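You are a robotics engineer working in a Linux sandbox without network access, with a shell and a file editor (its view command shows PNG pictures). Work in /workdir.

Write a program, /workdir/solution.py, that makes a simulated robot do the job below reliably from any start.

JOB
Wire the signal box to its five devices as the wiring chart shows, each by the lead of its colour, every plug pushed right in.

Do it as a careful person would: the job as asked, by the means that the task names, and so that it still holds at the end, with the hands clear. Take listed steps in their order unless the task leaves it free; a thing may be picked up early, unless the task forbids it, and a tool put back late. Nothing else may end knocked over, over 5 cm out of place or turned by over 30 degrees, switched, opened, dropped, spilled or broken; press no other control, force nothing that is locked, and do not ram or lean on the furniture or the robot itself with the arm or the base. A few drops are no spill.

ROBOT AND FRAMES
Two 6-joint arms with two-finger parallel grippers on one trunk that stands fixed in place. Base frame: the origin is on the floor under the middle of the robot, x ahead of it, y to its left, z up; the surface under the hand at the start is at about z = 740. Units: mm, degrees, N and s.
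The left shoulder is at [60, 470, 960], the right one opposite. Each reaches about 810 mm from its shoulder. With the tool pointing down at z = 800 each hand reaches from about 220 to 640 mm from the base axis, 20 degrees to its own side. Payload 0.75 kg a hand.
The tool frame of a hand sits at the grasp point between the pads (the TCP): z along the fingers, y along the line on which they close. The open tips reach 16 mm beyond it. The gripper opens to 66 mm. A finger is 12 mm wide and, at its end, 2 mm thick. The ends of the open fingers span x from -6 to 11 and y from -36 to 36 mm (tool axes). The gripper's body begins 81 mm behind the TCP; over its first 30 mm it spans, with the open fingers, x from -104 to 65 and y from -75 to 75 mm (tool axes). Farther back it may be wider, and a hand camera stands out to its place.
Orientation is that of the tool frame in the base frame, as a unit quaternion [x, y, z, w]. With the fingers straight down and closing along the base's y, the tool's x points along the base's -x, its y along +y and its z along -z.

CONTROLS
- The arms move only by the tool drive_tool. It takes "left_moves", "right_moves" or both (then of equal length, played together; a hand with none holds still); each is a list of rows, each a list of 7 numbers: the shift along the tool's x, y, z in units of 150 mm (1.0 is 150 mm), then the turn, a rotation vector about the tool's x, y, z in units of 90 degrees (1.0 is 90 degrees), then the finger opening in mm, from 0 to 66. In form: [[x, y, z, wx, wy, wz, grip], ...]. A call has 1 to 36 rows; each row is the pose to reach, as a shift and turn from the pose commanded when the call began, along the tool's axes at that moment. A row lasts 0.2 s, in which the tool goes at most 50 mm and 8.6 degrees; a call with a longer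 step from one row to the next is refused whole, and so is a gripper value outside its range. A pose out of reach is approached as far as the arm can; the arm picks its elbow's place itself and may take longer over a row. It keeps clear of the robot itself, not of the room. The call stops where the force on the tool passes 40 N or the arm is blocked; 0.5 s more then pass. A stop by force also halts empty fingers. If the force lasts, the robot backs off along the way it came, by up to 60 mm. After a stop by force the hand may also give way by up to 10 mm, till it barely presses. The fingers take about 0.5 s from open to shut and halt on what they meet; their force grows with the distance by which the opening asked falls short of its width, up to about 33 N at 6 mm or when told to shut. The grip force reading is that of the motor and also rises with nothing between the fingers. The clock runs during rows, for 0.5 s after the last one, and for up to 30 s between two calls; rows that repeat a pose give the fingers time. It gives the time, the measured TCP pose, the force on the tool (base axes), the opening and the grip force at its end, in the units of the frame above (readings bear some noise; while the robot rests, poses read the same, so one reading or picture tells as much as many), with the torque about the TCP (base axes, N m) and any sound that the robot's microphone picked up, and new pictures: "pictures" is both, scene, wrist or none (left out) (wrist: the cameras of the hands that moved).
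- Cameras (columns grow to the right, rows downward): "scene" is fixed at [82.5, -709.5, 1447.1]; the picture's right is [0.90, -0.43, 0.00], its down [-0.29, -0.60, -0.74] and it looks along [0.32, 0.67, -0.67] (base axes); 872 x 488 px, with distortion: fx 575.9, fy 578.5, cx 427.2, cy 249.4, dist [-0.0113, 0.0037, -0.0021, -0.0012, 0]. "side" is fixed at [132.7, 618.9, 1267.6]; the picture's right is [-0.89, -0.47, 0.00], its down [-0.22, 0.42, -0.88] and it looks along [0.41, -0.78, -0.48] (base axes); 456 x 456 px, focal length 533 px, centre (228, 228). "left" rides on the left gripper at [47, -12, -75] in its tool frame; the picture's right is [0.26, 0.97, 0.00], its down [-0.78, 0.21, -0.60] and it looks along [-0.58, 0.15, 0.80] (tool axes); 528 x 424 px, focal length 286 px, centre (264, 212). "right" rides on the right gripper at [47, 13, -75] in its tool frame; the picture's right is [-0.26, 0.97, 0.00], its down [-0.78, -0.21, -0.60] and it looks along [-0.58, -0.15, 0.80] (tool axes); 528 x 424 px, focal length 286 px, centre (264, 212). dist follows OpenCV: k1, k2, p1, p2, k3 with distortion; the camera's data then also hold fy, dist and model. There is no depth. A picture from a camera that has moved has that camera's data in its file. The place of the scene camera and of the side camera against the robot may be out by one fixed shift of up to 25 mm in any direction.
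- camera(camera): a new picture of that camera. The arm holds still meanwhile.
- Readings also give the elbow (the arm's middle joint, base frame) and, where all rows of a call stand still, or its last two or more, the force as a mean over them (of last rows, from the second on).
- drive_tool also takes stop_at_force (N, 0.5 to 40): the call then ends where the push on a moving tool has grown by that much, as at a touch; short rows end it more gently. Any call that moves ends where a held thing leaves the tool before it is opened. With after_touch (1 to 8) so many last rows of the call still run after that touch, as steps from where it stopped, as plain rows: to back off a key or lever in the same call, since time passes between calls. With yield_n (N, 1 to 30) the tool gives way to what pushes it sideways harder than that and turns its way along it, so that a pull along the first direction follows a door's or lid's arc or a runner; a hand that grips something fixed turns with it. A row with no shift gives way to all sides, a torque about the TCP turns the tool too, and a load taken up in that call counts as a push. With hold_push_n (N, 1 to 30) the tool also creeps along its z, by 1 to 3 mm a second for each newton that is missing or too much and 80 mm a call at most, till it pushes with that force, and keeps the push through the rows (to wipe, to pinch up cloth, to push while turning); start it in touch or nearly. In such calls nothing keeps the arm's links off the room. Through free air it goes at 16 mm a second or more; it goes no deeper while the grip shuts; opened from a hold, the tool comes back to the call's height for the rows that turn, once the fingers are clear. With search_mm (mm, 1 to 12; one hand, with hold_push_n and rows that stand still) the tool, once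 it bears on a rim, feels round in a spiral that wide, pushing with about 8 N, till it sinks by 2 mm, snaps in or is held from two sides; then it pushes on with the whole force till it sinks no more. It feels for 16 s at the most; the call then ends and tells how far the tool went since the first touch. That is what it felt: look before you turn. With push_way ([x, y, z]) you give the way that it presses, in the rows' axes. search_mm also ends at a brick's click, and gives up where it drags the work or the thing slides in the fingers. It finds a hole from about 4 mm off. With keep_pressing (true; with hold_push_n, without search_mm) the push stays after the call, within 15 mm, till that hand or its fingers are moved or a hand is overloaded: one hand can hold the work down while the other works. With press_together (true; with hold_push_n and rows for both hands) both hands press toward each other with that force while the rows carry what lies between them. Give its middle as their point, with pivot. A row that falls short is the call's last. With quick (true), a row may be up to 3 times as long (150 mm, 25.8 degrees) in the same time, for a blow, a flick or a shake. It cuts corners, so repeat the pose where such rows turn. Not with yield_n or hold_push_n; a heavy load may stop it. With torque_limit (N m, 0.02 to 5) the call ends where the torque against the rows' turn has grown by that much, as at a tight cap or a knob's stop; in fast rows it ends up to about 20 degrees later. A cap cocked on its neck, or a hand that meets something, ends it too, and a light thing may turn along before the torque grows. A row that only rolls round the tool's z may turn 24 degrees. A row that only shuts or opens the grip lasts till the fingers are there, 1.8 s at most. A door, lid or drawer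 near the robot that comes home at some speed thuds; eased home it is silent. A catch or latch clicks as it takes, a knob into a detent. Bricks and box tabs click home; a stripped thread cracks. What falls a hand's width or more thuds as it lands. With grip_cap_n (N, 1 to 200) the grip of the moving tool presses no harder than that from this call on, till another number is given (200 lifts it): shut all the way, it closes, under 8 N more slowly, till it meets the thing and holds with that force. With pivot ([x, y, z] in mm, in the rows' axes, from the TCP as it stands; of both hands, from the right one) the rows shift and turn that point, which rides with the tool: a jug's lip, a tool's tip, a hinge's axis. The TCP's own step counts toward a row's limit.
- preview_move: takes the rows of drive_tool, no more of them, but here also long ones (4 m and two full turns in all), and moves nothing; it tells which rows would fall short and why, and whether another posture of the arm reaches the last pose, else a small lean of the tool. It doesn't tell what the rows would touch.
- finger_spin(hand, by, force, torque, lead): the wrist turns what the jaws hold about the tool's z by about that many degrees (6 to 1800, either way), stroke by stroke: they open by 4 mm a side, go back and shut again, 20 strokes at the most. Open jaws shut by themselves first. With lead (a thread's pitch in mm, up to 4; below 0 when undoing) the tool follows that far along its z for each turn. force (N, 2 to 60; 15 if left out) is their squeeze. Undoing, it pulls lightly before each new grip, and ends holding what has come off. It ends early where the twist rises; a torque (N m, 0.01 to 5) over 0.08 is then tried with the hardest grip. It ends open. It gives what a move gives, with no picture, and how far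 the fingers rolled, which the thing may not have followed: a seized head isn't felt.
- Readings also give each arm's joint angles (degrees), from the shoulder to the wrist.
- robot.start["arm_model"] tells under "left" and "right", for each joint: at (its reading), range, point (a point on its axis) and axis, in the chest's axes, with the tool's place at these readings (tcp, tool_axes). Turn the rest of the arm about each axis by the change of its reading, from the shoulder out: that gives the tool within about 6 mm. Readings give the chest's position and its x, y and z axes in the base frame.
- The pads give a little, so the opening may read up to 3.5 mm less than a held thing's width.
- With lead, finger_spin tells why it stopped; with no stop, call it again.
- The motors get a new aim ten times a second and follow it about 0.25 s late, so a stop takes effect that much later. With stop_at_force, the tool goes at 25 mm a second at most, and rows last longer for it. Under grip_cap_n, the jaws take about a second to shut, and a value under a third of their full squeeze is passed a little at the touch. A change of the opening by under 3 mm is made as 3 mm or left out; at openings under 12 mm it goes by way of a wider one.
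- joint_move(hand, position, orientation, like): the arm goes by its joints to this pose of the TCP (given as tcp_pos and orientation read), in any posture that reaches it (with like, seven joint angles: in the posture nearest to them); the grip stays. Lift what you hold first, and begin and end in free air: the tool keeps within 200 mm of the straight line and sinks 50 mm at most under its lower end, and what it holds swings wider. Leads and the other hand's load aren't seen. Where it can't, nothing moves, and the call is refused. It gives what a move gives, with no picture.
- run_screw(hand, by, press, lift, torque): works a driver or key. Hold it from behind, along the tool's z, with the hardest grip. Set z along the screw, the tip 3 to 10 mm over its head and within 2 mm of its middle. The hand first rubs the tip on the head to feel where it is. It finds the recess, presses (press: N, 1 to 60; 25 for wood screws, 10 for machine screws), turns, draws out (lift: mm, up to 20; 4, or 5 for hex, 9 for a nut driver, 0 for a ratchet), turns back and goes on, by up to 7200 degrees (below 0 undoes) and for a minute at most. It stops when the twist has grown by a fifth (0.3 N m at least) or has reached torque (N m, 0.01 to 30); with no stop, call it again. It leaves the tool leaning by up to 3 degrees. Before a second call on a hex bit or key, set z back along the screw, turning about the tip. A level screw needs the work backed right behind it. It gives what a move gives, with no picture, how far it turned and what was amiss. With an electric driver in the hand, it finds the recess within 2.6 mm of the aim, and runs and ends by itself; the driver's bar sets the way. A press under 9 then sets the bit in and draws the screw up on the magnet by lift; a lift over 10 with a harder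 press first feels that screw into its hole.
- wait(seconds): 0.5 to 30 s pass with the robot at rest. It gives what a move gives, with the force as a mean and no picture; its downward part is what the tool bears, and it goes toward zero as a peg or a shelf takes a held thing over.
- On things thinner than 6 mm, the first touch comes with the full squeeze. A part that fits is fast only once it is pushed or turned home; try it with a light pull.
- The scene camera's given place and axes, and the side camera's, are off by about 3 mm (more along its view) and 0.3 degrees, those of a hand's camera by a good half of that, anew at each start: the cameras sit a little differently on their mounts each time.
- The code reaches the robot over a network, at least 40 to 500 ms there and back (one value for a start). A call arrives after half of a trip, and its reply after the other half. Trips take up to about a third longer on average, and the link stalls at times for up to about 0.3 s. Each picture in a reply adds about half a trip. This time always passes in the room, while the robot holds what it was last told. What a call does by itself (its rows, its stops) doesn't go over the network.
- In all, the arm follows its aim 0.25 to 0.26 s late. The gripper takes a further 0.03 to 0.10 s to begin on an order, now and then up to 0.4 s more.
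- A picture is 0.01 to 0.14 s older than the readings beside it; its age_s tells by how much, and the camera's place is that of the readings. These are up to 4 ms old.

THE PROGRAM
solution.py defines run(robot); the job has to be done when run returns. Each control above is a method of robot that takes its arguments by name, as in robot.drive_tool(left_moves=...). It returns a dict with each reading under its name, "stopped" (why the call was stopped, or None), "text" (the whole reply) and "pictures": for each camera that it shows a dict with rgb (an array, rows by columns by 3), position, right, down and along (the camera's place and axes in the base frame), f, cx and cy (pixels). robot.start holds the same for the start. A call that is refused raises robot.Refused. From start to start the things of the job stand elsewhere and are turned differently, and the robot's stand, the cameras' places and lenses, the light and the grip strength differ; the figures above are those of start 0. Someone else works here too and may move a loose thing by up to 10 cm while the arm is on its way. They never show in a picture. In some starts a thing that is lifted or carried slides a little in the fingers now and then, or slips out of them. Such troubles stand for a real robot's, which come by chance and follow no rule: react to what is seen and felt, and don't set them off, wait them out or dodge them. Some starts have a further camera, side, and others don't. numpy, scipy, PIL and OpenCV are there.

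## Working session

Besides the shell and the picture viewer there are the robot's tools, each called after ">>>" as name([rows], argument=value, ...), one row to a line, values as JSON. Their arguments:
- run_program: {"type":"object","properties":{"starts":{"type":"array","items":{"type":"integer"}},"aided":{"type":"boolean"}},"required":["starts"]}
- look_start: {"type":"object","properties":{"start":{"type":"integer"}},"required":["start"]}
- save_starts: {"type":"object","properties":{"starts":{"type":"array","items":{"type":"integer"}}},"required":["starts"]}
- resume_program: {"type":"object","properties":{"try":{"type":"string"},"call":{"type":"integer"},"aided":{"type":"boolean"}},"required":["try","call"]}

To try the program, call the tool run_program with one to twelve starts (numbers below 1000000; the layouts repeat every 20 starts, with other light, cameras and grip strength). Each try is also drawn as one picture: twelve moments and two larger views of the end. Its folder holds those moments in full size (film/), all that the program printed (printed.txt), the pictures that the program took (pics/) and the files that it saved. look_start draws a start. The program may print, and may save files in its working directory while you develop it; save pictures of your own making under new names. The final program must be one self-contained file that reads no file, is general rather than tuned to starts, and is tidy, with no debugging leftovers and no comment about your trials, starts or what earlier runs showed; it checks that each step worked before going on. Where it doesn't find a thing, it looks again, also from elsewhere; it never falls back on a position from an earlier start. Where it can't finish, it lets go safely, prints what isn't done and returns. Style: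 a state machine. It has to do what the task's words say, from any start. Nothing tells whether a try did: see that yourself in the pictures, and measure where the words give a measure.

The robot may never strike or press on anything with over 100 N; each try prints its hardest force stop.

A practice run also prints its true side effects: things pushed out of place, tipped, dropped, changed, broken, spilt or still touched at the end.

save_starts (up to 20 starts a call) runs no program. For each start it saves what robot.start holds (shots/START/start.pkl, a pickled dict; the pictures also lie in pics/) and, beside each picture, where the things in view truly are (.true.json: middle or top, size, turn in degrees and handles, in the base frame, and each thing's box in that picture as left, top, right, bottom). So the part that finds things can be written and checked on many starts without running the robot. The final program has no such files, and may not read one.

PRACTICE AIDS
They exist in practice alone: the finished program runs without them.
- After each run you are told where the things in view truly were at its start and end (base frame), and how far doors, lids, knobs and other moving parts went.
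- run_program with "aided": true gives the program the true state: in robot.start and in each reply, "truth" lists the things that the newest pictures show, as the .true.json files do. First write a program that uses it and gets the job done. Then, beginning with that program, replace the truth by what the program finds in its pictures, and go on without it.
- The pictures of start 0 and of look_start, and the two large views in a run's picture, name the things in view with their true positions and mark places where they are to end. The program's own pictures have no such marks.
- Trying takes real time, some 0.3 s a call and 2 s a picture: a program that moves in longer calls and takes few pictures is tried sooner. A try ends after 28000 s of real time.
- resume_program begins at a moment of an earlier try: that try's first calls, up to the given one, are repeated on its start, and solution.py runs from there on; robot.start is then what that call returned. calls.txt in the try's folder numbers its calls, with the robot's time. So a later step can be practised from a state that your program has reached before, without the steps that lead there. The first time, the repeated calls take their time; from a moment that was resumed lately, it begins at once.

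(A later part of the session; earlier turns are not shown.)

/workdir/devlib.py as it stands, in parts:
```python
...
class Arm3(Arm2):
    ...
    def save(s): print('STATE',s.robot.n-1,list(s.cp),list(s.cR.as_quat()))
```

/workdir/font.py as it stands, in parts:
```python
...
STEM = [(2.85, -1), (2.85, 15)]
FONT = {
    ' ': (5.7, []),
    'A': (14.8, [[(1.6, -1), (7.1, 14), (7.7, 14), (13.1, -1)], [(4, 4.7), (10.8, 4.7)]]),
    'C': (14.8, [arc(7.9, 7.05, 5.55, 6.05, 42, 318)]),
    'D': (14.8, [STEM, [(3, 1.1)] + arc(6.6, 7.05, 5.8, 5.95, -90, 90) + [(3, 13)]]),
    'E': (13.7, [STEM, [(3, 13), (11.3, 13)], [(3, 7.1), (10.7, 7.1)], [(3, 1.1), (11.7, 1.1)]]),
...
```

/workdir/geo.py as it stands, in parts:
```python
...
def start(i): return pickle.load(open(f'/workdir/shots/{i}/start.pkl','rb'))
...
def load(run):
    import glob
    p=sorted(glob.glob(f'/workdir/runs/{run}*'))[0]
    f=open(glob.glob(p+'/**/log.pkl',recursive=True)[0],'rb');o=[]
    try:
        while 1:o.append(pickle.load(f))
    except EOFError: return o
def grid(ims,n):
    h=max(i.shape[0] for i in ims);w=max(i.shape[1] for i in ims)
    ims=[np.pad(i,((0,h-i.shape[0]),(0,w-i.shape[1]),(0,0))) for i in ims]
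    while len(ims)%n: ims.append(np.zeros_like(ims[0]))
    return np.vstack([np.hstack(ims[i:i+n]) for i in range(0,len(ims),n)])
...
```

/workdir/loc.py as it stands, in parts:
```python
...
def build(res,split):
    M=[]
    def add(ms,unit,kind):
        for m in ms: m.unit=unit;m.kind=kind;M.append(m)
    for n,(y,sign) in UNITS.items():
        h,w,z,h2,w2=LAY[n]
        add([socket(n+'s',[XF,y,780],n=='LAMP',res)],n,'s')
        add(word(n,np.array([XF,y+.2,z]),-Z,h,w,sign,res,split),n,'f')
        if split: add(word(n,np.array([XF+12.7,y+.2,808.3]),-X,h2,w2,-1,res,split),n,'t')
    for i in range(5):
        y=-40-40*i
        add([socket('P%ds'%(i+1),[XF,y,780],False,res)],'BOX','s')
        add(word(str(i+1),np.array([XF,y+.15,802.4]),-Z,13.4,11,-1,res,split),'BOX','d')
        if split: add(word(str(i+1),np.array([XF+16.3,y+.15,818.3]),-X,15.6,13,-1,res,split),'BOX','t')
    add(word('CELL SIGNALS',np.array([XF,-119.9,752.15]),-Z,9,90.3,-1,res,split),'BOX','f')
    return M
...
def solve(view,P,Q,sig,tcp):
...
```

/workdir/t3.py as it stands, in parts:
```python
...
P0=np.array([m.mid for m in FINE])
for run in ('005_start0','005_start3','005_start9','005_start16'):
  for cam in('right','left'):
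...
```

View /workdir/v/z.png

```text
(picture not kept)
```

```bash
mkdir -p /workdir/src; cd /workdir/src; cat > a_head.py <<'E'
"""Wires the signal box to its five devices as the wiring chart shows.

The hand cameras find the box, the devices, the chart and the plugs. The lettering and sockets of
the bolted row also serve to calibrate both arms, whose readings are degrees off. Units: mm, degrees, N.
"""
import cv2
import numpy as np
from scipy.optimize import linear_sum_assignment, minimize

X, Y, Z = np.eye(3)
TABLE = 740.0
HUES = {'red': 358, 'orange': 26, 'yellow': 46, 'green': 148, 'blue': 218}
DEVICES = ('DOOR', 'CHUCK', 'AIR', 'LAMP', 'STOP')
PORTS = ('1', '2', '3', '4', '5')


# ------------------------------------------------------------------ geometry

def turn(vector):
    """Rotation matrix of a rotation vector."""
    return cv2.Rodrigues(np.radians(np.asarray(vector, float)))[0]


def turn_vector(matrix):
    return np.degrees(cv2.Rodrigues(matrix)[0].ravel())


def from_quaternion(quaternion):
    v, w = np.array(quaternion[:3], float), quaternion[3]
    size = max(np.linalg.norm(v), 1e-9)
    return turn(v / size * 2 * np.degrees(np.arctan2(size, w)))


def nearest_rotation(matrix):
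    u, _, vt = np.linalg.svd(matrix)
    return u @ vt


def wrap(angle):
    return (angle + 180) % 360 - 180


def hand_axes(heading, tilt):
    """Tool axes with the fingers down, their tips swung forward along the heading by the tilt."""
    return turn(Z * heading) @ turn(Y * (180 - tilt))


class Chain:
    """Kinematics of one arm."""
    JOINTS = [0, 1, 3, 4, 5, 6]

    def __init__(self, start, side):
        model, chest = start['arm_model'][side], np.array(start['chest position'])
        axes = np.array(model['axis'])[self.JOINTS]
        self.axes = axes / np.linalg.norm(axes, axis=1, keepdims=True)
        self.points = np.array(model['point'])[self.JOINTS] + chest
        self.at = np.array(model['at'])[self.JOINTS]
        self.range = np.array(model['range'])[self.JOINTS]
        self.tcp = np.array(model['tcp']) + chest
        self.tool = nearest_rotation(np.array(model['tool_axes']).T)

    def forward(self, q):
        """The tool's place and axes, and each joint's point and axis."""
        R, t, points, axes = np.eye(3), np.zeros(3), np.empty((6, 3)), np.empty((6, 3))
        for i in range(6):
            points[i], axes[i] = R @ self.points[i] + t, R @ self.axes[i]
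            R = R @ turn(self.axes[i] * (q[i] - self.at[i]))
            t = points[i] - R @ self.points[i]
        return R @ self.tcp + t, R @ self.tool, points, axes

    def inverse(self, p, R, q):
        """The joint angles near q that give this pose, or None."""
        q = np.array(q, float)
        for _ in range(60):
            at, axes_now, points, axes = self.forward(q)
            error = np.r_[p - at, 3 * turn_vector(R @ axes_now.T)]
            if np.abs(error).max() < .01:
                return q
            J = np.r_[np.radians(np.cross(axes, at - points)).T, 3 * axes.T]
            step = np.linalg.solve(J.T @ J + 1e-3 * np.eye(6), J.T @ error)
            q += step * min(1, 12 / np.abs(step).max())
        return None


# ------------------------------------------------------------------ pictures

class View:
    """One picture of a hand camera, placed by the arm's calibration."""

    def __init__(self, arm, picture):
        self.arm, self.q, self.rgb = arm, arm.q.copy(), picture['rgb']
        self.gray = cv2.cvtColor(self.rgb, cv2.COLOR_RGB2GRAY).astype(np.float32)
        self.value = self.rgb.max(2).astype(np.float32)
        self.f, self.centre = picture['f'], np.array([picture['cx'], picture['cy']]) - .5
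        p, R = arm.chain.forward(self.q)[:2]
        self.mount_axes = R.T @ nearest_rotation(np.array([picture[k] for k in ('right', 'down', 'along')]).T)
        self.mount = R.T @ (np.array(picture['position']) - p)
        self.sightings = []
        self.place()

    def place(self):
        arm = self.arm
        p, self.hand_axes, points, self.joint_axes = arm.chain.forward(self.q + arm.joint_error)
        self.hand, self.joint_points = p + arm.stand_error, points + arm.stand_error
        self.t = self.hand + self.hand_axes @ (self.mount + arm.mount_error)
        self.R = self.hand_axes @ self.mount_axes @ turn(arm.aim_error)

    def project(self, points):
        d = (np.asarray(points) - self.t) @ self.R
        return self.f * d[..., :2] / np.maximum(d[..., 2:], 1) + self.centre

    def sees(self, point, margin=8):
        u, v = self.project(point)
        h, w = self.gray.shape
        return (point - self.t) @ self.R[:, 2] > 20 and margin < u < w - margin and margin < v < h - margin

    def flatten(self, image, middle, right, down, width, height):
        """The image as it lies on a plane; right and down are the steps of one pixel there."""
        corner = middle - right * (width - 1) / 2 - down * (height - 1) / 2
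        K = np.array([[self.f, 0, self.centre[0]], [0, self.f, self.centre[1]], [0, 0, 1]])
        H = K @ self.R.T @ np.c_[right, down, corner - self.t]
        flat = cv2.warpPerspective(image, H, (width, height), flags=cv2.INTER_LINEAR | cv2.WARP_INVERSE_MAP)
        flat[H[2, 0] * np.arange(width) + H[2, 1] * np.arange(height)[:, None] + H[2, 2] < 10] = 0
        return flat

    def split_colours(self):
        """Sets how far each pixel is of each lead's colour, and how far it is dark like the fingers."""
        rgb = self.rgb.astype(np.float32)
        low = rgb[:rgb.shape[0] // 3].reshape(-1, 3)[::7]
        plain = low[(low.min(1) > .5 * low.max(1)) & (low.max(1) > .6 * np.percentile(low.max(1), 85))]
        table = np.median(plain if len(plain) > 50 else low, axis=0)
        hue, saturation, value = cv2.split(cv2.cvtColor(rgb / np.maximum(table, 1), cv2.COLOR_RGB2HSV))
        strong = np.clip((saturation - .22) / .26, 0, 1) * np.clip((saturation * value - .05) / .06, 0, 1)
        apart = np.array([np.abs(wrap(hue - h)) for h in HUES.values()])
        nearest = np.where(apart.min(0) < 35, apart.argmin(0), -1)
        self.tint = {name: strong * (nearest == i) for i, name in enumerate(HUES)}
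        self.coloured = sum(self.tint.values())
        self.dark = np.clip((.42 - value) / .12, 0, 1) * (1 - self.coloured)


E
cat > b_row.py <<'E'
# ------------------------------------------------------------------ lettering

def arc(x, y, rx, ry, first, last):
    a = np.radians(np.linspace(first, last, 16))
    return list(zip(x + rx * np.cos(a), y + ry * np.sin(a)))


CAP = 14.1
STEM = [(2.85, -1), (2.85, 15)]
E
sed -n '/^FONT = {/,/^}/p' ../font.py | sed 's/^FONT = {/FONT = {  # a bold sans: each letter as its width and its strokes/' >> b_row.py
cat >> b_row.py <<'E'


def text_width(text):
    return sum(FONT[c][0] for c in text)


def lettering(text, height, width, step, span=None):
    """Ink picture of a text, or of a span of it, in pixels of the given step."""
    k, pad = 12, 4
    ink = np.zeros((int((CAP + 2 * pad) * k), int((text_width(text) + 2 * pad) * k)), np.uint8)
    for i, c in enumerate(text):
        for stroke in FONT[c][1]:
            for x in pad + text_width(text[:i]) + np.array([-.2, .2]):
                line = np.array([(x + a, pad + CAP - b) for a, b in stroke]) * k - .5
                cv2.polylines(ink, [np.int32(line * 16)], False, 255, int(2.35 * k), cv2.LINE_8, 4)
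    ink[:int((pad - .1) * k)] = ink[int((pad + CAP + .1) * k):] = 0
    first, last = span or (0, text_width(text))
    sx, sy = step * k * text_width(text) / width, step * k * CAP / height
    w, h = int((last - first) * k / sx + 2.4 / step), int((height + 3) / step)
    M = np.array([[sx, 0, (pad + (first + last) / 2) * k - .5 - (w - 1) / 2 * sx],
                  [0, sy, (pad + CAP / 2) * k - .5 - (h - 1) / 2 * sy]])
    ink = cv2.GaussianBlur(ink.astype(np.float32) / 255, (0, 0), .4 * sx)
    return cv2.warpAffine(ink, M, (w, h), flags=cv2.INTER_LINEAR | cv2.WARP_INVERSE_MAP)


# ------------------------------------------------------------------ the box and the devices

UNITS = ('BOX',) + DEVICES
SOCKET_HEIGHT = 40.0
PORT_PITCH = 40.0
DEVICE_LABELS = {  # letter height, width, and whether the letters on the face are light
    'DOOR': (10.2, 45.0, True), 'CHUCK': (9.3, 44.7, True), 'AIR': (11.0, 27.1, False),
    'LAMP': (11.0, 44.0, True), 'STOP': (11.0, 40.8, False)}


class Mark:
    """A socket or a piece of lettering; its offset counts from the middle of its unit's front foot."""

    def __init__(self, unit, offset, ink, step, on_top=False, socket=None, weight=1):
        self.unit, self.offset, self.ink, self.step = unit, np.array(offset, float), np.float32(ink), step
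        self.down, self.normal = (-X, Z) if on_top else (-Z, -X)
        self.socket, self.weight = socket, weight

    def scores(self, view, place, across, upward):
        """How well it matches at each shift from the place."""
        h, w = self.ink.shape
        flat = view.flatten(view.value if self.socket else view.gray, place, -Y * self.step, self.down * self.step,
                            w + 2 * int(across / self.step), h + 2 * int(upward / self.step))
        blur = max(.6, .8 * np.linalg.norm(place - view.t) / view.f / self.step)
        ink = cv2.GaussianBlur(self.ink, (0, 0), blur, borderType=cv2.BORDER_REPLICATE)
        return cv2.matchTemplate(flat, ink, cv2.TM_CCOEFF_NORMED)

    def best(self, scores, view, place):
        """The best match's score and pixel."""
        i, j = np.unravel_index(scores.argmax(), scores.shape)
        rows, columns = scores.shape
        if not (0 < i < rows - 1 and 0 < j < columns - 1):
            return 0, None
        di, dj = (.5 * (a - c) / min(a - 2 * b + c, -1e-9) for a, b, c in (scores[i - 1:i + 2, j], scores[i, j - 1:j + 2]))
        shift = -Y * (j + dj - columns // 2) + self.down * (i + di - rows // 2)
        return scores[i, j], view.project(place + self.step * shift)


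def make_marks(step, by_letter):
    marks = []

    def text(unit, words, offset, height, width, light=False, on_top=False):
        whole = text_width(words)
        spans = [(text_width(words[:i]), text_width(words[:i + 1])) for i, c in enumerate(words) if c != ' ']
        for span in spans if by_letter else [(0, whole)]:
            ink = lettering(words, height, width, step, span) * (1 if light else -1)
            middle = offset - Y * (sum(span) - whole) / 2 * width / whole
            marks.append(Mark(unit, middle, ink, step, on_top, weight=min(len(words), 3)))

    def socket(unit, name, y):
        n = int(8.5 / step)
        radius = np.hypot(*np.mgrid[-n:n + 1, -n:n + 1]) * step
        hole, rim = (np.clip((r - radius) / step + .5, 0, 1) for r in (5.05, 5.9))
        ink = rim - hole if unit == 'LAMP' else -hole
        marks.append(Mark(unit, (0, y, SOCKET_HEIGHT), ink, step, socket=name))

    for name, (height, width, light) in DEVICE_LABELS.items():
        socket(name, name, 0)
        text(name, name, np.array([0, .2, 13.3]), height, width, light)
        if by_letter:
            text(name, name, np.array([12.7, .2, 68.3]), height, width, on_top=True)
    for i, port in enumerate(PORTS):
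        y = PORT_PITCH * (2 - i)
        socket('BOX', port, y)
        text('BOX', port, np.array([0, y + .15, 62.4]), 13.4, 11)
        if by_letter:
            text('BOX', port, np.array([16.3, y + .15, 78.3]), 15.6, 13, on_top=True)
    text('BOX', 'CELL SIGNALS', np.array([0, .1, 12.15]), 9, 90.3)
    return marks


class Row:
    """Where the box and the devices stand, fitted together with the errors of both arms."""
    ARM_SPREAD = np.r_[2, 1.5, 1.5, 5, 2, 5, [1.5] * 3, [.2] * 3, [4] * 3]

    def __init__(self, arms):
        self.arms, self.views = arms, []
        self.words, self.letters = make_marks(1., False), make_marks(.35, True)
        self.sockets = {m.socket: m for m in self.letters if m.socket}
        self.face, self.y = None, {}

    def place(self, mark):
        return np.array([self.face, self.y[mark.unit], TABLE]) + mark.offset

    def socket(self, name):
        return self.place(self.sockets[name])

    def search(self, view):
        """Looks for the units anywhere ahead, with the arm not yet calibrated."""
        R, t, best = view.R, view.t, None
        for roll in (-8, -4, 0, 4, 8):
            view.R, view.t = turn(X * roll) @ R, view.hand + turn(X * roll) @ (t - view.hand)
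            for face in view.hand[0] + np.arange(80, 281, 25):
                foot = np.array([face, view.t[1], TABLE])
                scores = [m.scores(view, foot + m.offset, 220, 35) for m in self.words]
                votes = {unit: cv2.blur(sum(m.weight * cv2.dilate(np.clip(s - .5, 0, 1), np.ones((5, 5)))
                                            for m, s in zip(self.words, scores) if m.unit == unit), (5, 5))
                         for unit in UNITS}
                total = cv2.dilate(np.array([v.max(1) for v in votes.values()]), np.ones((1, 7))).sum(0)
                if best is None or total.max() > best[0]:
                    best = total.max(), total.argmax(), foot, scores, votes, view.R, view.t
        _, level, foot, scores, votes, view.R, view.t = best
        rows, columns = np.indices(scores[0].shape)
        for unit, vote in votes.items():
            i, j = np.unravel_index(np.where(np.abs(rows - level) < 7, vote, 0).argmax(), vote.shape)
            if vote[i, j] < (2 if unit == 'BOX' else .9):
                continue
            near = np.hypot(rows - i, columns - j) < 7
            for mark, score in zip(self.words, scores):
                if mark.unit == unit:
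                    match, pixel = mark.best(np.where(near, score, score - 1), view, foot + mark.offset)
                    if match > .65:
                        view.sightings.append((mark, pixel))
            self.y.setdefault(unit, foot[1] - (j - vote.shape[1] // 2))
            self.face = self.face or foot[0]
        view.place()
        self.views.append(view)

    def measure(self, view, reach=4.):
        """Finds the single letters and sockets near where they are expected."""
        view.sightings = []
        for mark in self.letters:
            if mark.unit not in self.y:
                continue
            place = self.place(mark)
            distance = np.linalg.norm(view.t - place)
            if view.sees(place) and distance < 400 and (view.t - place) @ mark.normal > .35 * distance:
                match, pixel = mark.best(mark.scores(view, place, reach, reach), view, place)
                if match > .72:
                    view.sightings.append((mark, pixel))
        if view not in self.views:
            self.views.append(view)

    def misses(self, view):
        """How many pixels each sighting lies off."""
        return np.array([np.linalg.norm(view.project(self.place(m)) - pixel) for m, pixel in view.sightings])

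    def adjust(self, noises):
        """Robust Gauss-Newton steps over all sightings, one for each pixel noise given."""
        size = len(self.ARM_SPREAD)
        for noise in noises:
            prior = np.r_[np.tile(self.ARM_SPREAD ** -2., 2), np.full(1 + len(UNITS), 1e-4)]
            A, b = np.diag(prior), -prior * np.r_[self.arms[0].errors, self.arms[1].errors, np.zeros(1 + len(UNITS))]
            for view in (v for v in self.views if v.sightings):
                P = np.array([self.place(m) for m, _ in view.sightings])
                d, n, first = (P - view.t) @ view.R, len(P), size * self.arms.index(view.arm)
                moves = np.zeros((n, len(b), 3))
                moves[:, first:first + size] = np.concatenate([
                    -np.radians(np.cross(view.joint_axes, P[:, None] - view.joint_points)) @ view.R,
                    np.tile(-view.hand_axes.T @ view.R, (n, 1, 1)),
                    np.radians(np.cross(d[:, None], np.eye(3))),
                    np.tile(-view.R, (n, 1, 1))], axis=1)
                moves[:, 2 * size] = X @ view.R
                moves[range(n), [2 * size + 1 + UNITS.index(m.unit) for m, _ in view.sightings]] = Y @ view.R
                depth = d[:, None, 2:]
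                J = view.f * (moves[..., :2] - moves[..., 2:] * d[:, None, :2] / depth) / depth
                error = np.array([pixel for _, pixel in view.sightings]) - view.project(P)
                weight = 1 / (noise ** 2 + (error ** 2).sum(1) / 4)
                A += np.einsum('n,nik,njk->ij', weight, J, J, optimize=True)
                b += np.einsum('n,nik,nk->i', weight, J, error)
            step = np.linalg.solve(A, b)
            for i, arm in enumerate(self.arms):
                arm.errors += step[i * size:(i + 1) * size]
            self.face += step[2 * size]
            for unit in self.y:
                self.y[unit] += step[2 * size + 1 + UNITS.index(unit)]
            for view in self.views:
                view.place()

    def calibrate(self):
        self.adjust((30, 15, 8, 4, 2, 1.5, 1.5))
        for reach in (4., 2.5):
            for view in self.views:
                self.measure(view, reach)
            self.adjust((2, 1, .5, .5))


E
cd ..; cat > off.py <<'E'
"""offline helpers"""
import sys,glob,time
import geo
from geo import load,save,grid,up,lab
src=''.join(open(f).read() for f in sorted(glob.glob('/workdir/src/*.py')))
exec(compile(src,'sol','exec'))
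np.set_printoptions(precision=2,suppress=True,linewidth=220,sign=' ')
class FakeArm:
    def __init__(s,start,side):
        s.side=side;s.chain=Chain(start,side);s.errors=np.zeros(15)
        s.joint_error,s.mount_error,s.aim_error,s.stand_error=np.split(s.errors,[6,9,12])
    def read(s,r):
        q=np.array(r[s.side+'_joint angles'])[Chain.JOINTS]
        s.q=s.chain.inverse(np.array(r[s.side+'_tcp_pos']),from_quaternion(r[s.side+'_orientation']),q)
def views_of(L):
    arms={s:FakeArm(L[0][2],s) for s in('left','right')};V={}
    for i,(n,kw,r) in enumerate(L):
        if 'left_tcp_pos' in r:
            for a in arms.values(): a.read(r)
        for c in r.get('pictures',{}):
            if c in arms and i: V[i]=View(arms[c],r['pictures'][c]);V[i].truth=r.get('truth',[]);V[i].i=i
    return arms,V
E
cat > t5.py <<'E'
from off import *
import pickle
for run in ('005_start0','005_start3','005_start9','005_start16'):
    L=load(run);arms,V=views_of(L);row=Row(list(arms.values()))
    hi=[i for i in V if V[i].hand[2]>855]
    R=sorted([i for i in hi if V[i].arm.side=='right'],key=lambda i:V[i].hand[1]);Lf=sorted([i for i in hi if V[i].arm.side=='left'],key=lambda i:V[i].hand[1])
    pick=[R[0],R[len(R)//2],R[-1],Lf[0],Lf[-1]]
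    t=time.time()
    for i in pick:
        row.search(V[i]);print(i,V[i].hand,len(V[i].sightings),sorted({m.unit for m,_ in V[i].sightings}))
    print('search',time.time()-t,row.face,row.y);t=time.time()
    row.calibrate();print('cal',time.time()-t,[(len(v.sightings),np.median(row.misses(v)).round(2)) for v in row.views])
    def rep():
        print(round(row.face,1),{k:round(v,1) for k,v in row.y.items()})
        for a in arms.values():print('  ',a.errors)
    rep();o=[]
    t=time.time()
    for i in V:
        if i not in pick:
            row.measure(V[i]);o.append((len(V[i].sightings),round(float(np.median(row.misses(V[i]))),1) if V[i].sightings else None));row.adjust((1,.5))
    print(time.time()-t,o);rep()
    pickle.dump(({s:a.errors for s,a in arms.items()},row.face,row.y),open(f'/tmp/{run}.cal','wb'))
E
python3 t5.py
```

```text
28 [ 447.2 -435.5  877.2] 4 ['AIR', 'STOP']
8 [ 443.7 -284.9  907.6] 4 ['AIR', 'LAMP']
14 [419.1 -95.9 871.4] 9 ['BOX']
37 [ 447.   38.  923.] 2 ['CHUCK']
30 [ 460.4  201.2  873.6] 2 ['DOOR']
search 7.382604360580444 552.1999592035208 {'AIR': np.float64(-296.7), 'STOP': np.float64(-447.7), 'LAMP': np.float64(-379.2), 'BOX': np.float64(-128.8), 'CHUCK': np.float64(36.85711603704964), 'DOOR': np.float64(130.5876832581286)}
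cal 0.22697663307189941 [(15, np.float64(0.12)), (25, np.float64(0.12)), (25, np.float64(0.12)), (31, np.float64(0.13)), (12, np.float64(0.08))]
546.6 {'AIR': np.float64(-288.7), 'STOP': np.float64(-439.0), 'LAMP': np.float64(-364.1), 'BOX': np.float64(-118.6), 'CHUCK': np.float64(61.6), 'DOOR': np.float64(151.7)}
   [-1.41  0.13  0.02  3.19 -0.52  3.24 -0.07  0.2   0.25 -0.01  0.01 -0.    0.8   0.88 -1.8 ]
   [-1.32 -0.33 -0.3   4.04 -0.22 -6.79  2.    0.59 -0.89  0.18  0.12  0.08 -0.8  -0.88 -1.38]
1.254462718963623 [(0, None), (5, 2.8), (0, None), (10, 2.3), (1, 4.3), (5, 4.4), (0, None), (0, None), (0, None), (0, None), (0, None), (0, None), (0, None), (0, None), (4, 5.1), (0, None), (0, None), (6, 3.9), (0, None), (0, None), (0, None), (7, 3.2), (0, None), (0, None), (0, None), (0, None), (1, 2.5), (0, None), (0, None), (0, None), (0, None), (1, 2.7), (1, 2.3), (0, None), (0, None), (2, 4.4)]
545.2 {'AIR': np.float64(-288.7), 'STOP': np.float64(-438.7), 'LAMP': np.float64(-363.9), 'BOX': np.float64(-118.7), 'CHUCK': np.float64(61.5), 'DOOR': np.float64(151.6)}
   [-1.22  0.14  0.11  3.06 -0.64  3.48 -0.53  0.24  0.29  0.    0.01 -0.   -0.23  1.77 -1.43]
   [-1.14 -0.6   0.26  4.   -0.64 -6.54  2.19  1.16 -3.13  0.09  0.05  0.02  0.23 -1.76 -3.47]
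3 [ 416.5 -438.3  919.7] 6 ['AIR', 'LAMP', 'STOP']
23 [ 432.1 -281.8  909.2] 5 ['AIR', 'LAMP', 'STOP']
16 [422.6 -59.9 858.3] 6 ['BOX']
36 [ 418.6   40.6  877.2] 2 ['CHUCK']
30 [ 450.3  203.8  926.2] 3 ['CHUCK', 'DOOR']
search 7.5261688232421875 546.4998209044447 {'AIR': np.float64(-269.44827537749853), 'LAMP': np.float64(-348.44827537749853), 'STOP': np.float64(-424.44827537749853), 'BOX': np.float64(-111.69999999999997), 'CHUCK': np.float64(51.70000000000003), 'DOOR': np.float64(146.60000000000002)}
cal 0.27236199378967285 [(19, np.float64(0.17)), (19, np.float64(0.17)), (20, np.float64(0.14)), (13, np.float64(0.08)), (14, np.float64(0.07))]
540.9 {'AIR': np.float64(-291.5), 'LAMP': np.float64(-366.5), 'STOP': np.float64(-441.6), 'BOX': np.float64(-121.5), 'CHUCK': np.float64(61.9), 'DOOR': np.float64(151.6)}
   [ 0.52  0.26 -0.27 -2.07  1.42  2.5   0.44  0.09 -0.26  0.05  0.06  0.04 -0.82 -0.    0.88]
   [-0.29 -0.14 -0.05  0.21  1.55  2.38 -1.09  1.07  0.43  0.06  0.14  0.08  0.82 -0.   -1.53]
1.2388157844543457 [(2, 1.8), (0, None), (0, None), (0, None), (0, None), (1, 2.6), (1, 2.5), (0, None), (1, 2.9), (1, 1.4), (1, 4.2), (0, None), (1, 4.0), (1, 5.1), (0, None), (1, 3.7), (0, None), (0, None), (0, None), (0, None), (0, None), (0, None), (0, None), (3, 4.2), (0, None), (0, None), (3, 4.0), (3, 3.6), (9, 0.7), (4, 4.1), (8, 2.9), (17, 2.2), (7, 2.8), (5, 3.1), (6, 4.5), (0, None)]
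538.9 {'AIR': np.float64(-287.2), 'LAMP': np.float64(-362.1), 'STOP': np.float64(-437.1), 'BOX': np.float64(-117.4), 'CHUCK': np.float64(55.6), 'DOOR': np.float64(145.6)}
   [ 0.79  0.39  0.2  -2.24  0.77  2.95  1.63 -1.07 -2.64 -0.06  0.1   0.09 -0.3  -3.93  2.4 ]
   [ 0.11 -0.29  0.54 -0.1   1.02  3.   -1.77 -0.05  0.39  0.1   0.11  0.08  0.3   3.92 -0.41]
28 [ 446.1 -437.8  874.3] 5 ['AIR', 'LAMP', 'STOP']
22 [ 462.5 -247.6  910.2] 4 ['AIR', 'LAMP']
16 [424.6 -60.5 902. ] 8 ['BOX']
36 [ 458.1   38.3  881.3] 4 ['CHUCK', 'DOOR']
43 [ 452.4  198.6  861.1] 1 ['CHUCK']
search 6.766104698181152 551.0997496123587 {'AIR': np.float64(-286.9), 'LAMP': np.float64(-363.9), 'STOP': np.float64(-442.9), 'BOX': np.float64(-118.90000000000002), 'DOOR': np.float64(148.10000000000002), 'CHUCK': np.float64(62.10000000000002)}
cal 0.22380685806274414 [(17, np.float64(0.13)), (36, np.float64(0.23)), (30, np.float64(0.14)), (32, np.float64(0.12)), (12, np.float64(0.15))]
550.0 {'AIR': np.float64(-289.7), 'LAMP': np.float64(-364.8), 'STOP': np.float64(-440.0), 'BOX': np.float64(-119.3), 'DOOR': np.float64(150.9), 'CHUCK': np.float64(60.6)}
   [ 0.14  0.44 -0.21 -1.16 -0.14  0.25  0.59 -0.41 -0.84  0.12 -0.04 -0.03  0.3  -3.18  2.86]
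   [-0.05  0.28 -0.76 -1.13 -0.21 -0.74 -1.46 -1.31  0.24  0.06  0.03  0.04 -0.3   3.18 -2.84]
1.0143227577209473 [(0, None), (0, None), (0, None), (0, None), (1, 7.2), (0, None), (0, None), (0, None), (0, None), (0, None), (0, None), (0, None), (0, None), (0, None), (0, None), (0, None), (0, None), (1, 4.1), (0, None), (0, None), (0, None), (2, 7.0), (1, 4.7), (0, None), (0, None), (0, None), (10, 4.2), (0, None), (0, None), (1, 2.9), (0, None), (1, 3.9), (0, None), (2, 2.0), (0, None), (0, None)]
545.3 {'AIR': np.float64(-292.6), 'LAMP': np.float64(-367.7), 'STOP': np.float64(-442.8), 'BOX': np.float64(-122.3), 'DOOR': np.float64(147.8), 'CHUCK': np.float64(57.6)}
   [ 1.55  0.15  1.18 -2.41 -0.67  2.6  -1.01 -1.3   0.01  0.2  -0.2  -0.12  4.39 -0.2   6.53]
   [ 0.01  0.27 -0.71 -1.14 -0.2  -0.68 -1.24 -1.63  0.29  0.03  0.06  0.07 -4.39  0.2  -2.73]
3 [ 436.8 -438.3  920.9] 5 ['AIR', 'LAMP', 'STOP']
2 [ 401.2 -301.8  945.2] 4 ['AIR', 'LAMP']
16 [440.1 -61.  871.4] 6 ['BOX']
37 [ 438.6   40.6  901.9] 2 ['CHUCK']
30 [ 437.4  201.3  922.8] 2 ['DOOR']
search 7.238631963729858 541.7999153221446 {'AIR': np.float64(-281.282087317233), 'LAMP': np.float64(-356.282087317233), 'STOP': np.float64(-430.282087317233), 'BOX': np.float64(-107.39999999999998), 'CHUCK': np.float64(88.36967787409543), 'DOOR': np.float64(180.55448007450227)}
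cal 0.23594331741333008 [(22, np.float64(0.17)), (34, np.float64(0.19)), (23, np.float64(0.13)), (20, np.float64(0.07)), (14, np.float64(0.09))]
538.3 {'AIR': np.float64(-287.9), 'LAMP': np.float64(-362.8), 'STOP': np.float64(-437.9), 'BOX': np.float64(-118.0), 'CHUCK': np.float64(62.9), 'DOOR': np.float64(152.7)}
   [ 2.13  0.11  0.5  -5.28 -0.94 -1.86  0.36 -0.09 -0.02  0.   -0.03 -0.02 -2.07  0.   -0.52]
   [-0.86 -0.09  0.77  2.76  0.96 -0.24 -0.07  0.02 -0.   -0.06 -0.05 -0.04  2.07 -0.   -0.23]
1.0739657878875732 [(0, None), (1, 2.5), (0, None), (0, None), (0, None), (0, None), (0, None), (0, None), (0, None), (0, None), (0, None), (0, None), (0, None), (0, None), (0, None), (0, None), (0, None), (0, None), (0, None), (0, None), (0, None), (0, None), (0, None), (0, None), (0, None), (0, None), (1, 3.3), (0, None), (0, None), (0, None), (0, None), (0, None), (0, None), (0, None), (0, None), (5, 3.7)]
540.0 {'AIR': np.float64(-288.0), 'LAMP': np.float64(-362.9), 'STOP': np.float64(-438.0), 'BOX': np.float64(-118.1), 'CHUCK': np.float64(64.2), 'DOOR': np.float64(154.0)}
   [ 1.85  0.3   0.35 -5.28 -1.04 -2.07  0.18 -0.04  0.26 -0.   -0.03 -0.02 -3.16 -0.    0.4 ]
   [-0.91 -0.07  0.7   2.78  1.   -0.3  -0.19  0.07  0.08 -0.07 -0.05 -0.04  3.16 -0.   -0.44]
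```

```bash
cd /workdir; sed -i 's/row.measure(V\[i\]);o.append/V[i].place();row.measure(V[i]);o.append/; s/{k:round(v,1) for/{k:round(float(v),1) for/; s/np.median(row.misses(v)).round(2)/float(np.median(row.misses(v)).round(2))/' t5.py; python3 t5.py | grep -v "^[0-9]* \[ "
cat > src/c_plug.py <<'E'
# ------------------------------------------------------------------ plugs

PLUG_HALF = 8.0         # half the body's thickness
PLUG_TIP = 22.5         # from the plug's middle to the end of its pin
PIN_LENGTH = 10.0
BODY_MIDDLE = -10.0     # along the plug from its middle
RING = np.array([(np.cos(a), np.sin(a)) for a in np.arange(12) * np.pi / 6])


def rounded_box(first, last, half, radius):
    """Points on the skin of a box with rounded edges."""
    ways = [(np.sin(a), np.cos(a) * c, np.cos(a) * s) for a in np.radians([-90, -60, -30, 0, 30, 60, 90]) for c, s in RING]
    ways, inner = np.round(ways, 6), half - radius
    return np.array([(x, y, z) + radius * w for w in ways
                     for x in (first + radius, last - radius) for y in (-inner, inner) for z in (-inner, inner)
                     if w @ X * (x - (first + last) / 2) >= 0 and w @ Y * y >= 0 and w @ Z * z >= 0])


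def cone(*sections):
    return np.array([(x, r * c, r * s) for x, r in sections for c, s in RING])


COLOURED_PARTS = (rounded_box(-22.5, 2.5, PLUG_HALF, 4.5), cone((-22, 5), (-32.5, 3)), cone((-32, 2.25), (-37, 2.25)))
METAL_PARTS = (cone((2.5, 7.6), (12.5, 7.6)), cone((12.5, 4.5), (PLUG_TIP, 4.5)))


class Plug:
    """A plug's pose: its middle, and its axes with x toward the pin."""

    def __init__(self, colour, middle, axes):
        self.colour, self.middle, self.axes = colour, np.array(middle, float), axes

    @property
    def heading(self):
        return np.degrees(np.arctan2(self.axes[1, 0], self.axes[0, 0]))

    def along(self, distance):
        return self.middle + distance * self.axes[:, 0]

    def moved(self, change):
        """Shifted and turned about the body's middle, in its own axes."""
        axes = self.axes @ turn(change[3:])
        return Plug(self.colour, self.along(BODY_MIDDLE) + self.axes @ change[:3] - BODY_MIDDLE * axes[:, 0], axes)


class Patch:
    """The piece of a picture around a plug, in which its outline is fitted to its colour."""

    def __init__(self, view, plug):
        self.view = view
        middle = plug.along(BODY_MIDDLE)
        self.scale = ((middle - view.t) @ view.R[:, 2]) / view.f * 3
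        self.size = 270
        self.corner = view.project(middle) - self.size / 2 / self.scale
        M = np.c_[np.eye(2) / self.scale, self.corner]

        def cut(image, border):
            return cv2.warpAffine(image, M, (self.size,) * 2, flags=cv2.INTER_LINEAR | cv2.WARP_INVERSE_MAP, borderValue=border)
        self.own = cut(view.tint[plug.colour], 0)
        self.hidden = cut(view.dark + view.coloured - view.tint[plug.colour], 1)
        self.gain = np.float32(2 * self.own - 1 + .8 * self.hidden)

    def outline(self, plug, parts):
        mask = np.zeros((self.size,) * 2, np.uint8)
        for part in parts:
            pixels = (self.view.project(plug.middle + part @ plug.axes.T) - self.corner) * self.scale
            cv2.fillConvexPoly(mask, cv2.convexHull(np.int32(pixels * 16)), 1, cv2.LINE_8, 4)
        return mask

    def score(self, plug):
        """Square millimetres of the plug's colour within its outline, less those of the background."""
        mask = self.outline(plug, COLOURED_PARTS)
        return cv2.mean(self.gain, mask)[0] * cv2.countNonZero(mask) / 9

    def fit(self, plug, spreads):
        """The best pose near the given one; spreads tells how far each shift and turn may be off."""
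        spreads = np.array(spreads, float)
        free = np.eye(6)[spreads > 0] * spreads
        steps = np.minimum(1, np.array([2, 2, 2, 8, 8, 8])[spreads > 0] / spreads[spreads > 0])
        x = np.zeros(len(free))
        for size in (1, .5):
            x = minimize(lambda x: 3 * x @ x - self.score(plug.moved(x @ free)), x, method='Nelder-Mead', options={
                'initial_simplex': x + np.r_[[0 * x], size * np.diag(steps)], 'xatol': .01, 'fatol': .3, 'maxfev': 300}).x
        return plug.moved(x @ free)

    def shares(self, plug):
        """Shares of the outline in the plug's colour and in plain background, and of its rim in that colour."""
        mask = self.outline(plug, COLOURED_PARTS)
        rim = cv2.dilate(mask, np.ones((25, 25))) - cv2.dilate(mask, np.ones((7, 7)))
        own, hidden = cv2.mean(self.own, mask)[0], cv2.mean(self.hidden, mask)[0]
        return own, 1 - own - hidden, cv2.mean(self.own, rim)[0]


def plugs_on_table(view, colour, face):
    """The plugs of a colour that lie in view, before the row's face."""
    size, level = 500, TABLE + PLUG_HALF
    middle = np.array([face - size / 2 - 8, view.t[1], level])
    flat = view.flatten(view.tint[colour], middle, X, Y, size, size)
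    depth = cv2.distanceTransform(cv2.morphologyEx(np.uint8(flat > .5), cv2.MORPH_CLOSE, np.ones((3, 3))), cv2.DIST_L2, 5)
    depth, found = cv2.GaussianBlur(depth, (0, 0), 1.5), []
    for _ in range(6):
        _, top, _, at = cv2.minMaxLoc(depth)
        if top < 3.6:
            break
        cv2.circle(depth, at, 15, 0, -1)
        body = middle + np.r_[np.array(at) - (size - 1) / 2, 0]
        if np.linalg.norm(body - view.t) > 420 or body[0] - view.t[0] > 2.2 * (view.t[2] - level):
            continue
        guesses = [Plug(colour, body - BODY_MIDDLE * R[:, 0], R) for R in (turn(Z * h) for h in range(0, 360, 20))]
        patch = Patch(view, guesses[0])
        guess = max(guesses, key=patch.score)
        plug = max((patch.fit(guess.moved(np.r_[np.zeros(5), flip]), (8, 8, 0, 0, 0, 30)) for flip in (0, 180)), key=patch.score)
        plug.own, plug.bare, plug.spill = patch.shares(plug)
        plug.view = view
        found.append(plug)
    return found


E
cat > t6.py <<'E'
from off import *
import pickle
ims=[];E=[]
for run in ('005_start0','005_start3','005_start9','005_start16'):
    L=load(run);arms,V=views_of(L);e,face,ys=pickle.load(open(f'/tmp/{run}.cal','rb'))
    for s in arms: arms[s].errors[:]=e[s]
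    t=time.time()
    for i in list(V)[::2]:
        v=V[i];v.place();v.split_colours()
        for c in HUES:
            for p in plugs_on_table(v,c,face):
                T=[t for t in v.truth if t['name']==c+' plug']
                d=[np.array(t['centre'])-p.middle for t in T]
                k=np.argmin([np.linalg.norm(x) for x in d]) if T else None
                r=(*(-d[k][:2]),wrap(p.heading-T[k]['yaw']-90)) if T else (99,99,99)
                D=p.middle-v.t
                E.append((*r,p.own,p.bare,p.spill,*D,int(run[9:]),i,v.arm.side=='left'))
                if np.linalg.norm(D)<150 and p.own>.7 and len(ims)<40:
                    P=Patch(v,p);M=np.c_[np.eye(2)/P.scale,P.corner];im=cv2.warpAffine(v.rgb,M,(270,270),flags=cv2.INTER_CUBIC|cv2.WARP_INVERSE_MAP)
                    for parts in(COLOURED_PARTS,METAL_PARTS):
                        cs,_=cv2.findContours(P.outline(p,parts),cv2.RETR_LIST,cv2.CHAIN_APPROX_NONE);cv2.drawContours(im,cs,-1,(255,255,255),1)
                    ims.append(im[::-1,::-1])
    print(run,time.time()-t)
E=np.array(E);np.save('/tmp/E',E);save('z',grid(ims[::max(1,len(ims)//18)][:18],6))
E
python3 t6.py
```

```text
14 [419.1 -95.9 871.4] 9 ['BOX']
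search 6.9587249755859375 552.1999592035208 {'AIR': np.float64(-296.7), 'STOP': np.float64(-447.7), 'LAMP': np.float64(-379.2), 'BOX': np.float64(-128.8), 'CHUCK': np.float64(36.85711603704964), 'DOOR': np.float64(130.5876832581286)}
cal 0.2667269706726074 [(15, 0.12), (25, 0.12), (25, 0.12), (31, 0.13), (12, 0.08)]
546.6 {'AIR': -288.7, 'STOP': -439.0, 'LAMP': -364.1, 'BOX': -118.6, 'CHUCK': 61.6, 'DOOR': 151.7}
   [-1.41  0.13  0.02  3.19 -0.52  3.24 -0.07  0.2   0.25 -0.01  0.01 -0.    0.8   0.88 -1.8 ]
   [-1.32 -0.33 -0.3   4.04 -0.22 -6.79  2.    0.59 -0.89  0.18  0.12  0.08 -0.8  -0.88 -1.38]
1.4673395156860352 [(34, 0.8), (5, 1.2), (21, 0.2), (10, 1.1), (13, 0.8), (9, 0.3), (39, 0.4), (14, 0.5), (13, 0.2), (21, 0.4), (26, 0.2), (12, 0.7), (19, 0.7), (20, 0.4), (19, 0.6), (19, 0.5), (27, 0.4), (7, 0.4), (10, 0.5), (37, 0.3), (30, 0.2), (10, 0.4), (22, 0.3), (20, 0.4), (9, 0.4), (24, 0.9), (25, 0.4), (11, 0.2), (17, 0.3), (25, 0.3), (20, 0.4), (10, 0.5), (20, 0.2), (9, 0.3), (9, 0.3), (5, 0.6)]
547.1 {'AIR': -290.1, 'STOP': -440.7, 'LAMP': -365.3, 'BOX': -119.8, 'CHUCK': 60.2, 'DOOR': 150.2}
   [-1.08  0.11  0.16  3.14 -0.5   3.6  -3.22 -0.73 -0.78 -0.1  -0.06 -0.04  1.11  1.73 -3.66]
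   [-1.32 -0.26 -0.09  4.   -0.56 -6.78  1.45  0.04 -3.59 -0.05  0.19  0.13 -1.11 -1.72 -3.3 ]
16 [422.6 -59.9 858.3] 6 ['BOX']
search 5.836672782897949 546.4998209044447 {'AIR': np.float64(-269.44827537749853), 'LAMP': np.float64(-348.44827537749853), 'STOP': np.float64(-424.44827537749853), 'BOX': np.float64(-111.69999999999997), 'CHUCK': np.float64(51.70000000000003), 'DOOR': np.float64(146.60000000000002)}
cal 0.2119293212890625 [(19, 0.17), (19, 0.17), (20, 0.14), (13, 0.08), (14, 0.07)]
540.9 {'AIR': -291.5, 'LAMP': -366.5, 'STOP': -441.6, 'BOX': -121.5, 'CHUCK': 61.9, 'DOOR': 151.6}
   [ 0.52  0.26 -0.27 -2.07  1.42  2.5   0.44  0.09 -0.26  0.05  0.06  0.04 -0.82 -0.    0.88]
   [-0.29 -0.14 -0.05  0.21  1.55  2.38 -1.09  1.07  0.43  0.06  0.14  0.08  0.82 -0.   -1.53]
1.380784511566162 [(33, 0.5), (18, 0.6), (18, 0.6), (18, 0.3), (24, 0.5), (24, 0.2), (33, 0.4), (12, 0.3), (17, 0.3), (12, 0.4), (17, 0.5), (34, 0.2), (27, 0.4), (19, 0.2), (33, 0.2), (15, 0.2), (16, 0.3), (7, 0.2), (7, 0.6), (16, 0.6), (18, 0.3), (10, 0.4), (18, 0.3), (18, 0.3), (9, 0.3), (9, 0.6), (12, 0.4), (23, 0.2), (9, 0.2), (19, 0.3), (8, 0.2), (20, 0.1), (7, 0.2), (5, 0.5), (8, 0.4), (5, 0.1)]
539.5 {'AIR': -290.4, 'LAMP': -365.6, 'STOP': -440.8, 'BOX': -120.2, 'CHUCK': 59.6, 'DOOR': 149.5}
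   [ 0.72  0.59  0.15 -2.24  0.82  3.05  1.74 -1.33 -3.21 -0.01  0.08  0.07  0.85 -0.76  3.64]
   [-0.28 -0.29  0.5   0.26  0.92  2.33 -1.96  1.6  -0.8  -0.02 -0.   -0.02 -0.85  0.76 -1.74]
16 [424.6 -60.5 902. ] 8 ['BOX']
search 6.599879264831543 551.0997496123587 {'AIR': np.float64(-286.9), 'LAMP': np.float64(-363.9), 'STOP': np.float64(-442.9), 'BOX': np.float64(-118.90000000000002), 'DOOR': np.float64(148.10000000000002), 'CHUCK': np.float64(62.10000000000002)}
cal 0.2681410312652588 [(17, 0.13), (36, 0.23), (30, 0.14), (32, 0.12), (12, 0.15)]
550.0 {'AIR': -289.7, 'LAMP': -364.8, 'STOP': -440.0, 'BOX': -119.3, 'DOOR': 150.9, 'CHUCK': 60.6}
   [ 0.14  0.44 -0.21 -1.16 -0.14  0.25  0.59 -0.41 -0.84  0.12 -0.04 -0.03  0.3  -3.18  2.86]
   [-0.05  0.28 -0.76 -1.13 -0.21 -0.74 -1.46 -1.31  0.24  0.06  0.03  0.04 -0.3   3.18 -2.84]
1.5944936275482178 [(33, 0.6), (20, 0.5), (20, 0.3), (14, 0.3), (9, 0.6), (14, 0.3), (16, 0.2), (6, 0.3), (12, 0.4), (10, 0.7), (20, 0.5), (20, 0.7), (24, 0.7), (15, 1.4), (30, 0.3), (27, 0.4), (15, 0.3), (17, 0.2), (11, 0.2), (8, 0.4), (10, 0.8), (8, 1.3), (13, 0.3), (18, 0.4), (6, 0.8), (9, 0.9), (18, 1.5), (14, 0.5), (9, 0.9), (29, 0.6), (11, 0.5), (10, 1.0), (8, 1.5), (24, 0.6), (14, 0.4), (13, 0.5)]
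548.1 {'AIR': -290.1, 'LAMP': -365.0, 'STOP': -440.1, 'BOX': -120.1, 'DOOR': 149.7, 'CHUCK': 59.8}
   [ 0.32  0.35 -0.23 -1.39 -0.09  0.46  2.65 -2.91 -1.7   0.06 -0.12 -0.04  1.61 -0.73  1.04]
   [ 0.31  0.14 -0.37 -1.31 -0.57 -0.23 -3.61 -1.3  -1.8   0.1  -0.06 -0.02 -1.61  0.73 -5.16]
16 [440.1 -61.  871.4] 6 ['BOX']
search 7.110522508621216 541.7999153221446 {'AIR': np.float64(-281.282087317233), 'LAMP': np.float64(-356.282087317233), 'STOP': np.float64(-430.282087317233), 'BOX': np.float64(-107.39999999999998), 'CHUCK': np.float64(88.36967787409543), 'DOOR': np.float64(180.55448007450227)}
cal 0.23622441291809082 [(22, 0.17), (34, 0.19), (23, 0.13), (20, 0.07), (14, 0.09)]
538.3 {'AIR': -287.9, 'LAMP': -362.8, 'STOP': -437.9, 'BOX': -118.0, 'CHUCK': 62.9, 'DOOR': 152.7}
   [ 2.13  0.11  0.5  -5.28 -0.94 -1.86  0.36 -0.09 -0.02  0.   -0.03 -0.02 -2.07  0.   -0.52]
   [-0.86 -0.09  0.77  2.76  0.96 -0.24 -0.07  0.02 -0.   -0.06 -0.05 -0.04  2.07 -0.   -0.23]
1.5049383640289307 [(18, 0.2), (24, 0.2), (18, 0.2), (17, 0.2), (10, 0.3), (10, 0.6), (11, 0.4), (10, 0.3), (18, 0.2), (20, 0.6), (19, 0.3), (26, 0.4), (19, 0.8), (23, 0.2), (20, 0.7), (28, 0.3), (11, 0.4), (13, 0.3), (7, 0.2), (18, 0.3), (18, 0.3), (23, 0.4), (18, 0.4), (17, 0.5), (5, 0.8), (10, 0.6), (11, 0.5), (16, 0.4), (18, 0.1), (26, 1.0), (14, 0.2), (15, 0.1), (20, 0.4), (20, 0.1), (5, 0.2), (9, 0.3)]
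540.8 {'AIR': -288.3, 'LAMP': -363.3, 'STOP': -438.5, 'BOX': -118.2, 'CHUCK': 61.8, 'DOOR': 151.7}
   [ 1.94  0.19  0.56 -5.48 -1.25 -1.86 -0.48 -2.13  0.75 -0.05 -0.01  0.03 -3.12 -0.02  0.57]
   [-0.85 -0.08  0.59  2.64  1.06 -0.22  0.08 -0.6   1.44 -0.06 -0.03  0.01  3.11  0.02  0.28]
005_start0 7.630166530609131
005_start3 8.993428945541382
005_start9 7.601290702819824
005_start16 7.170637130737305
```

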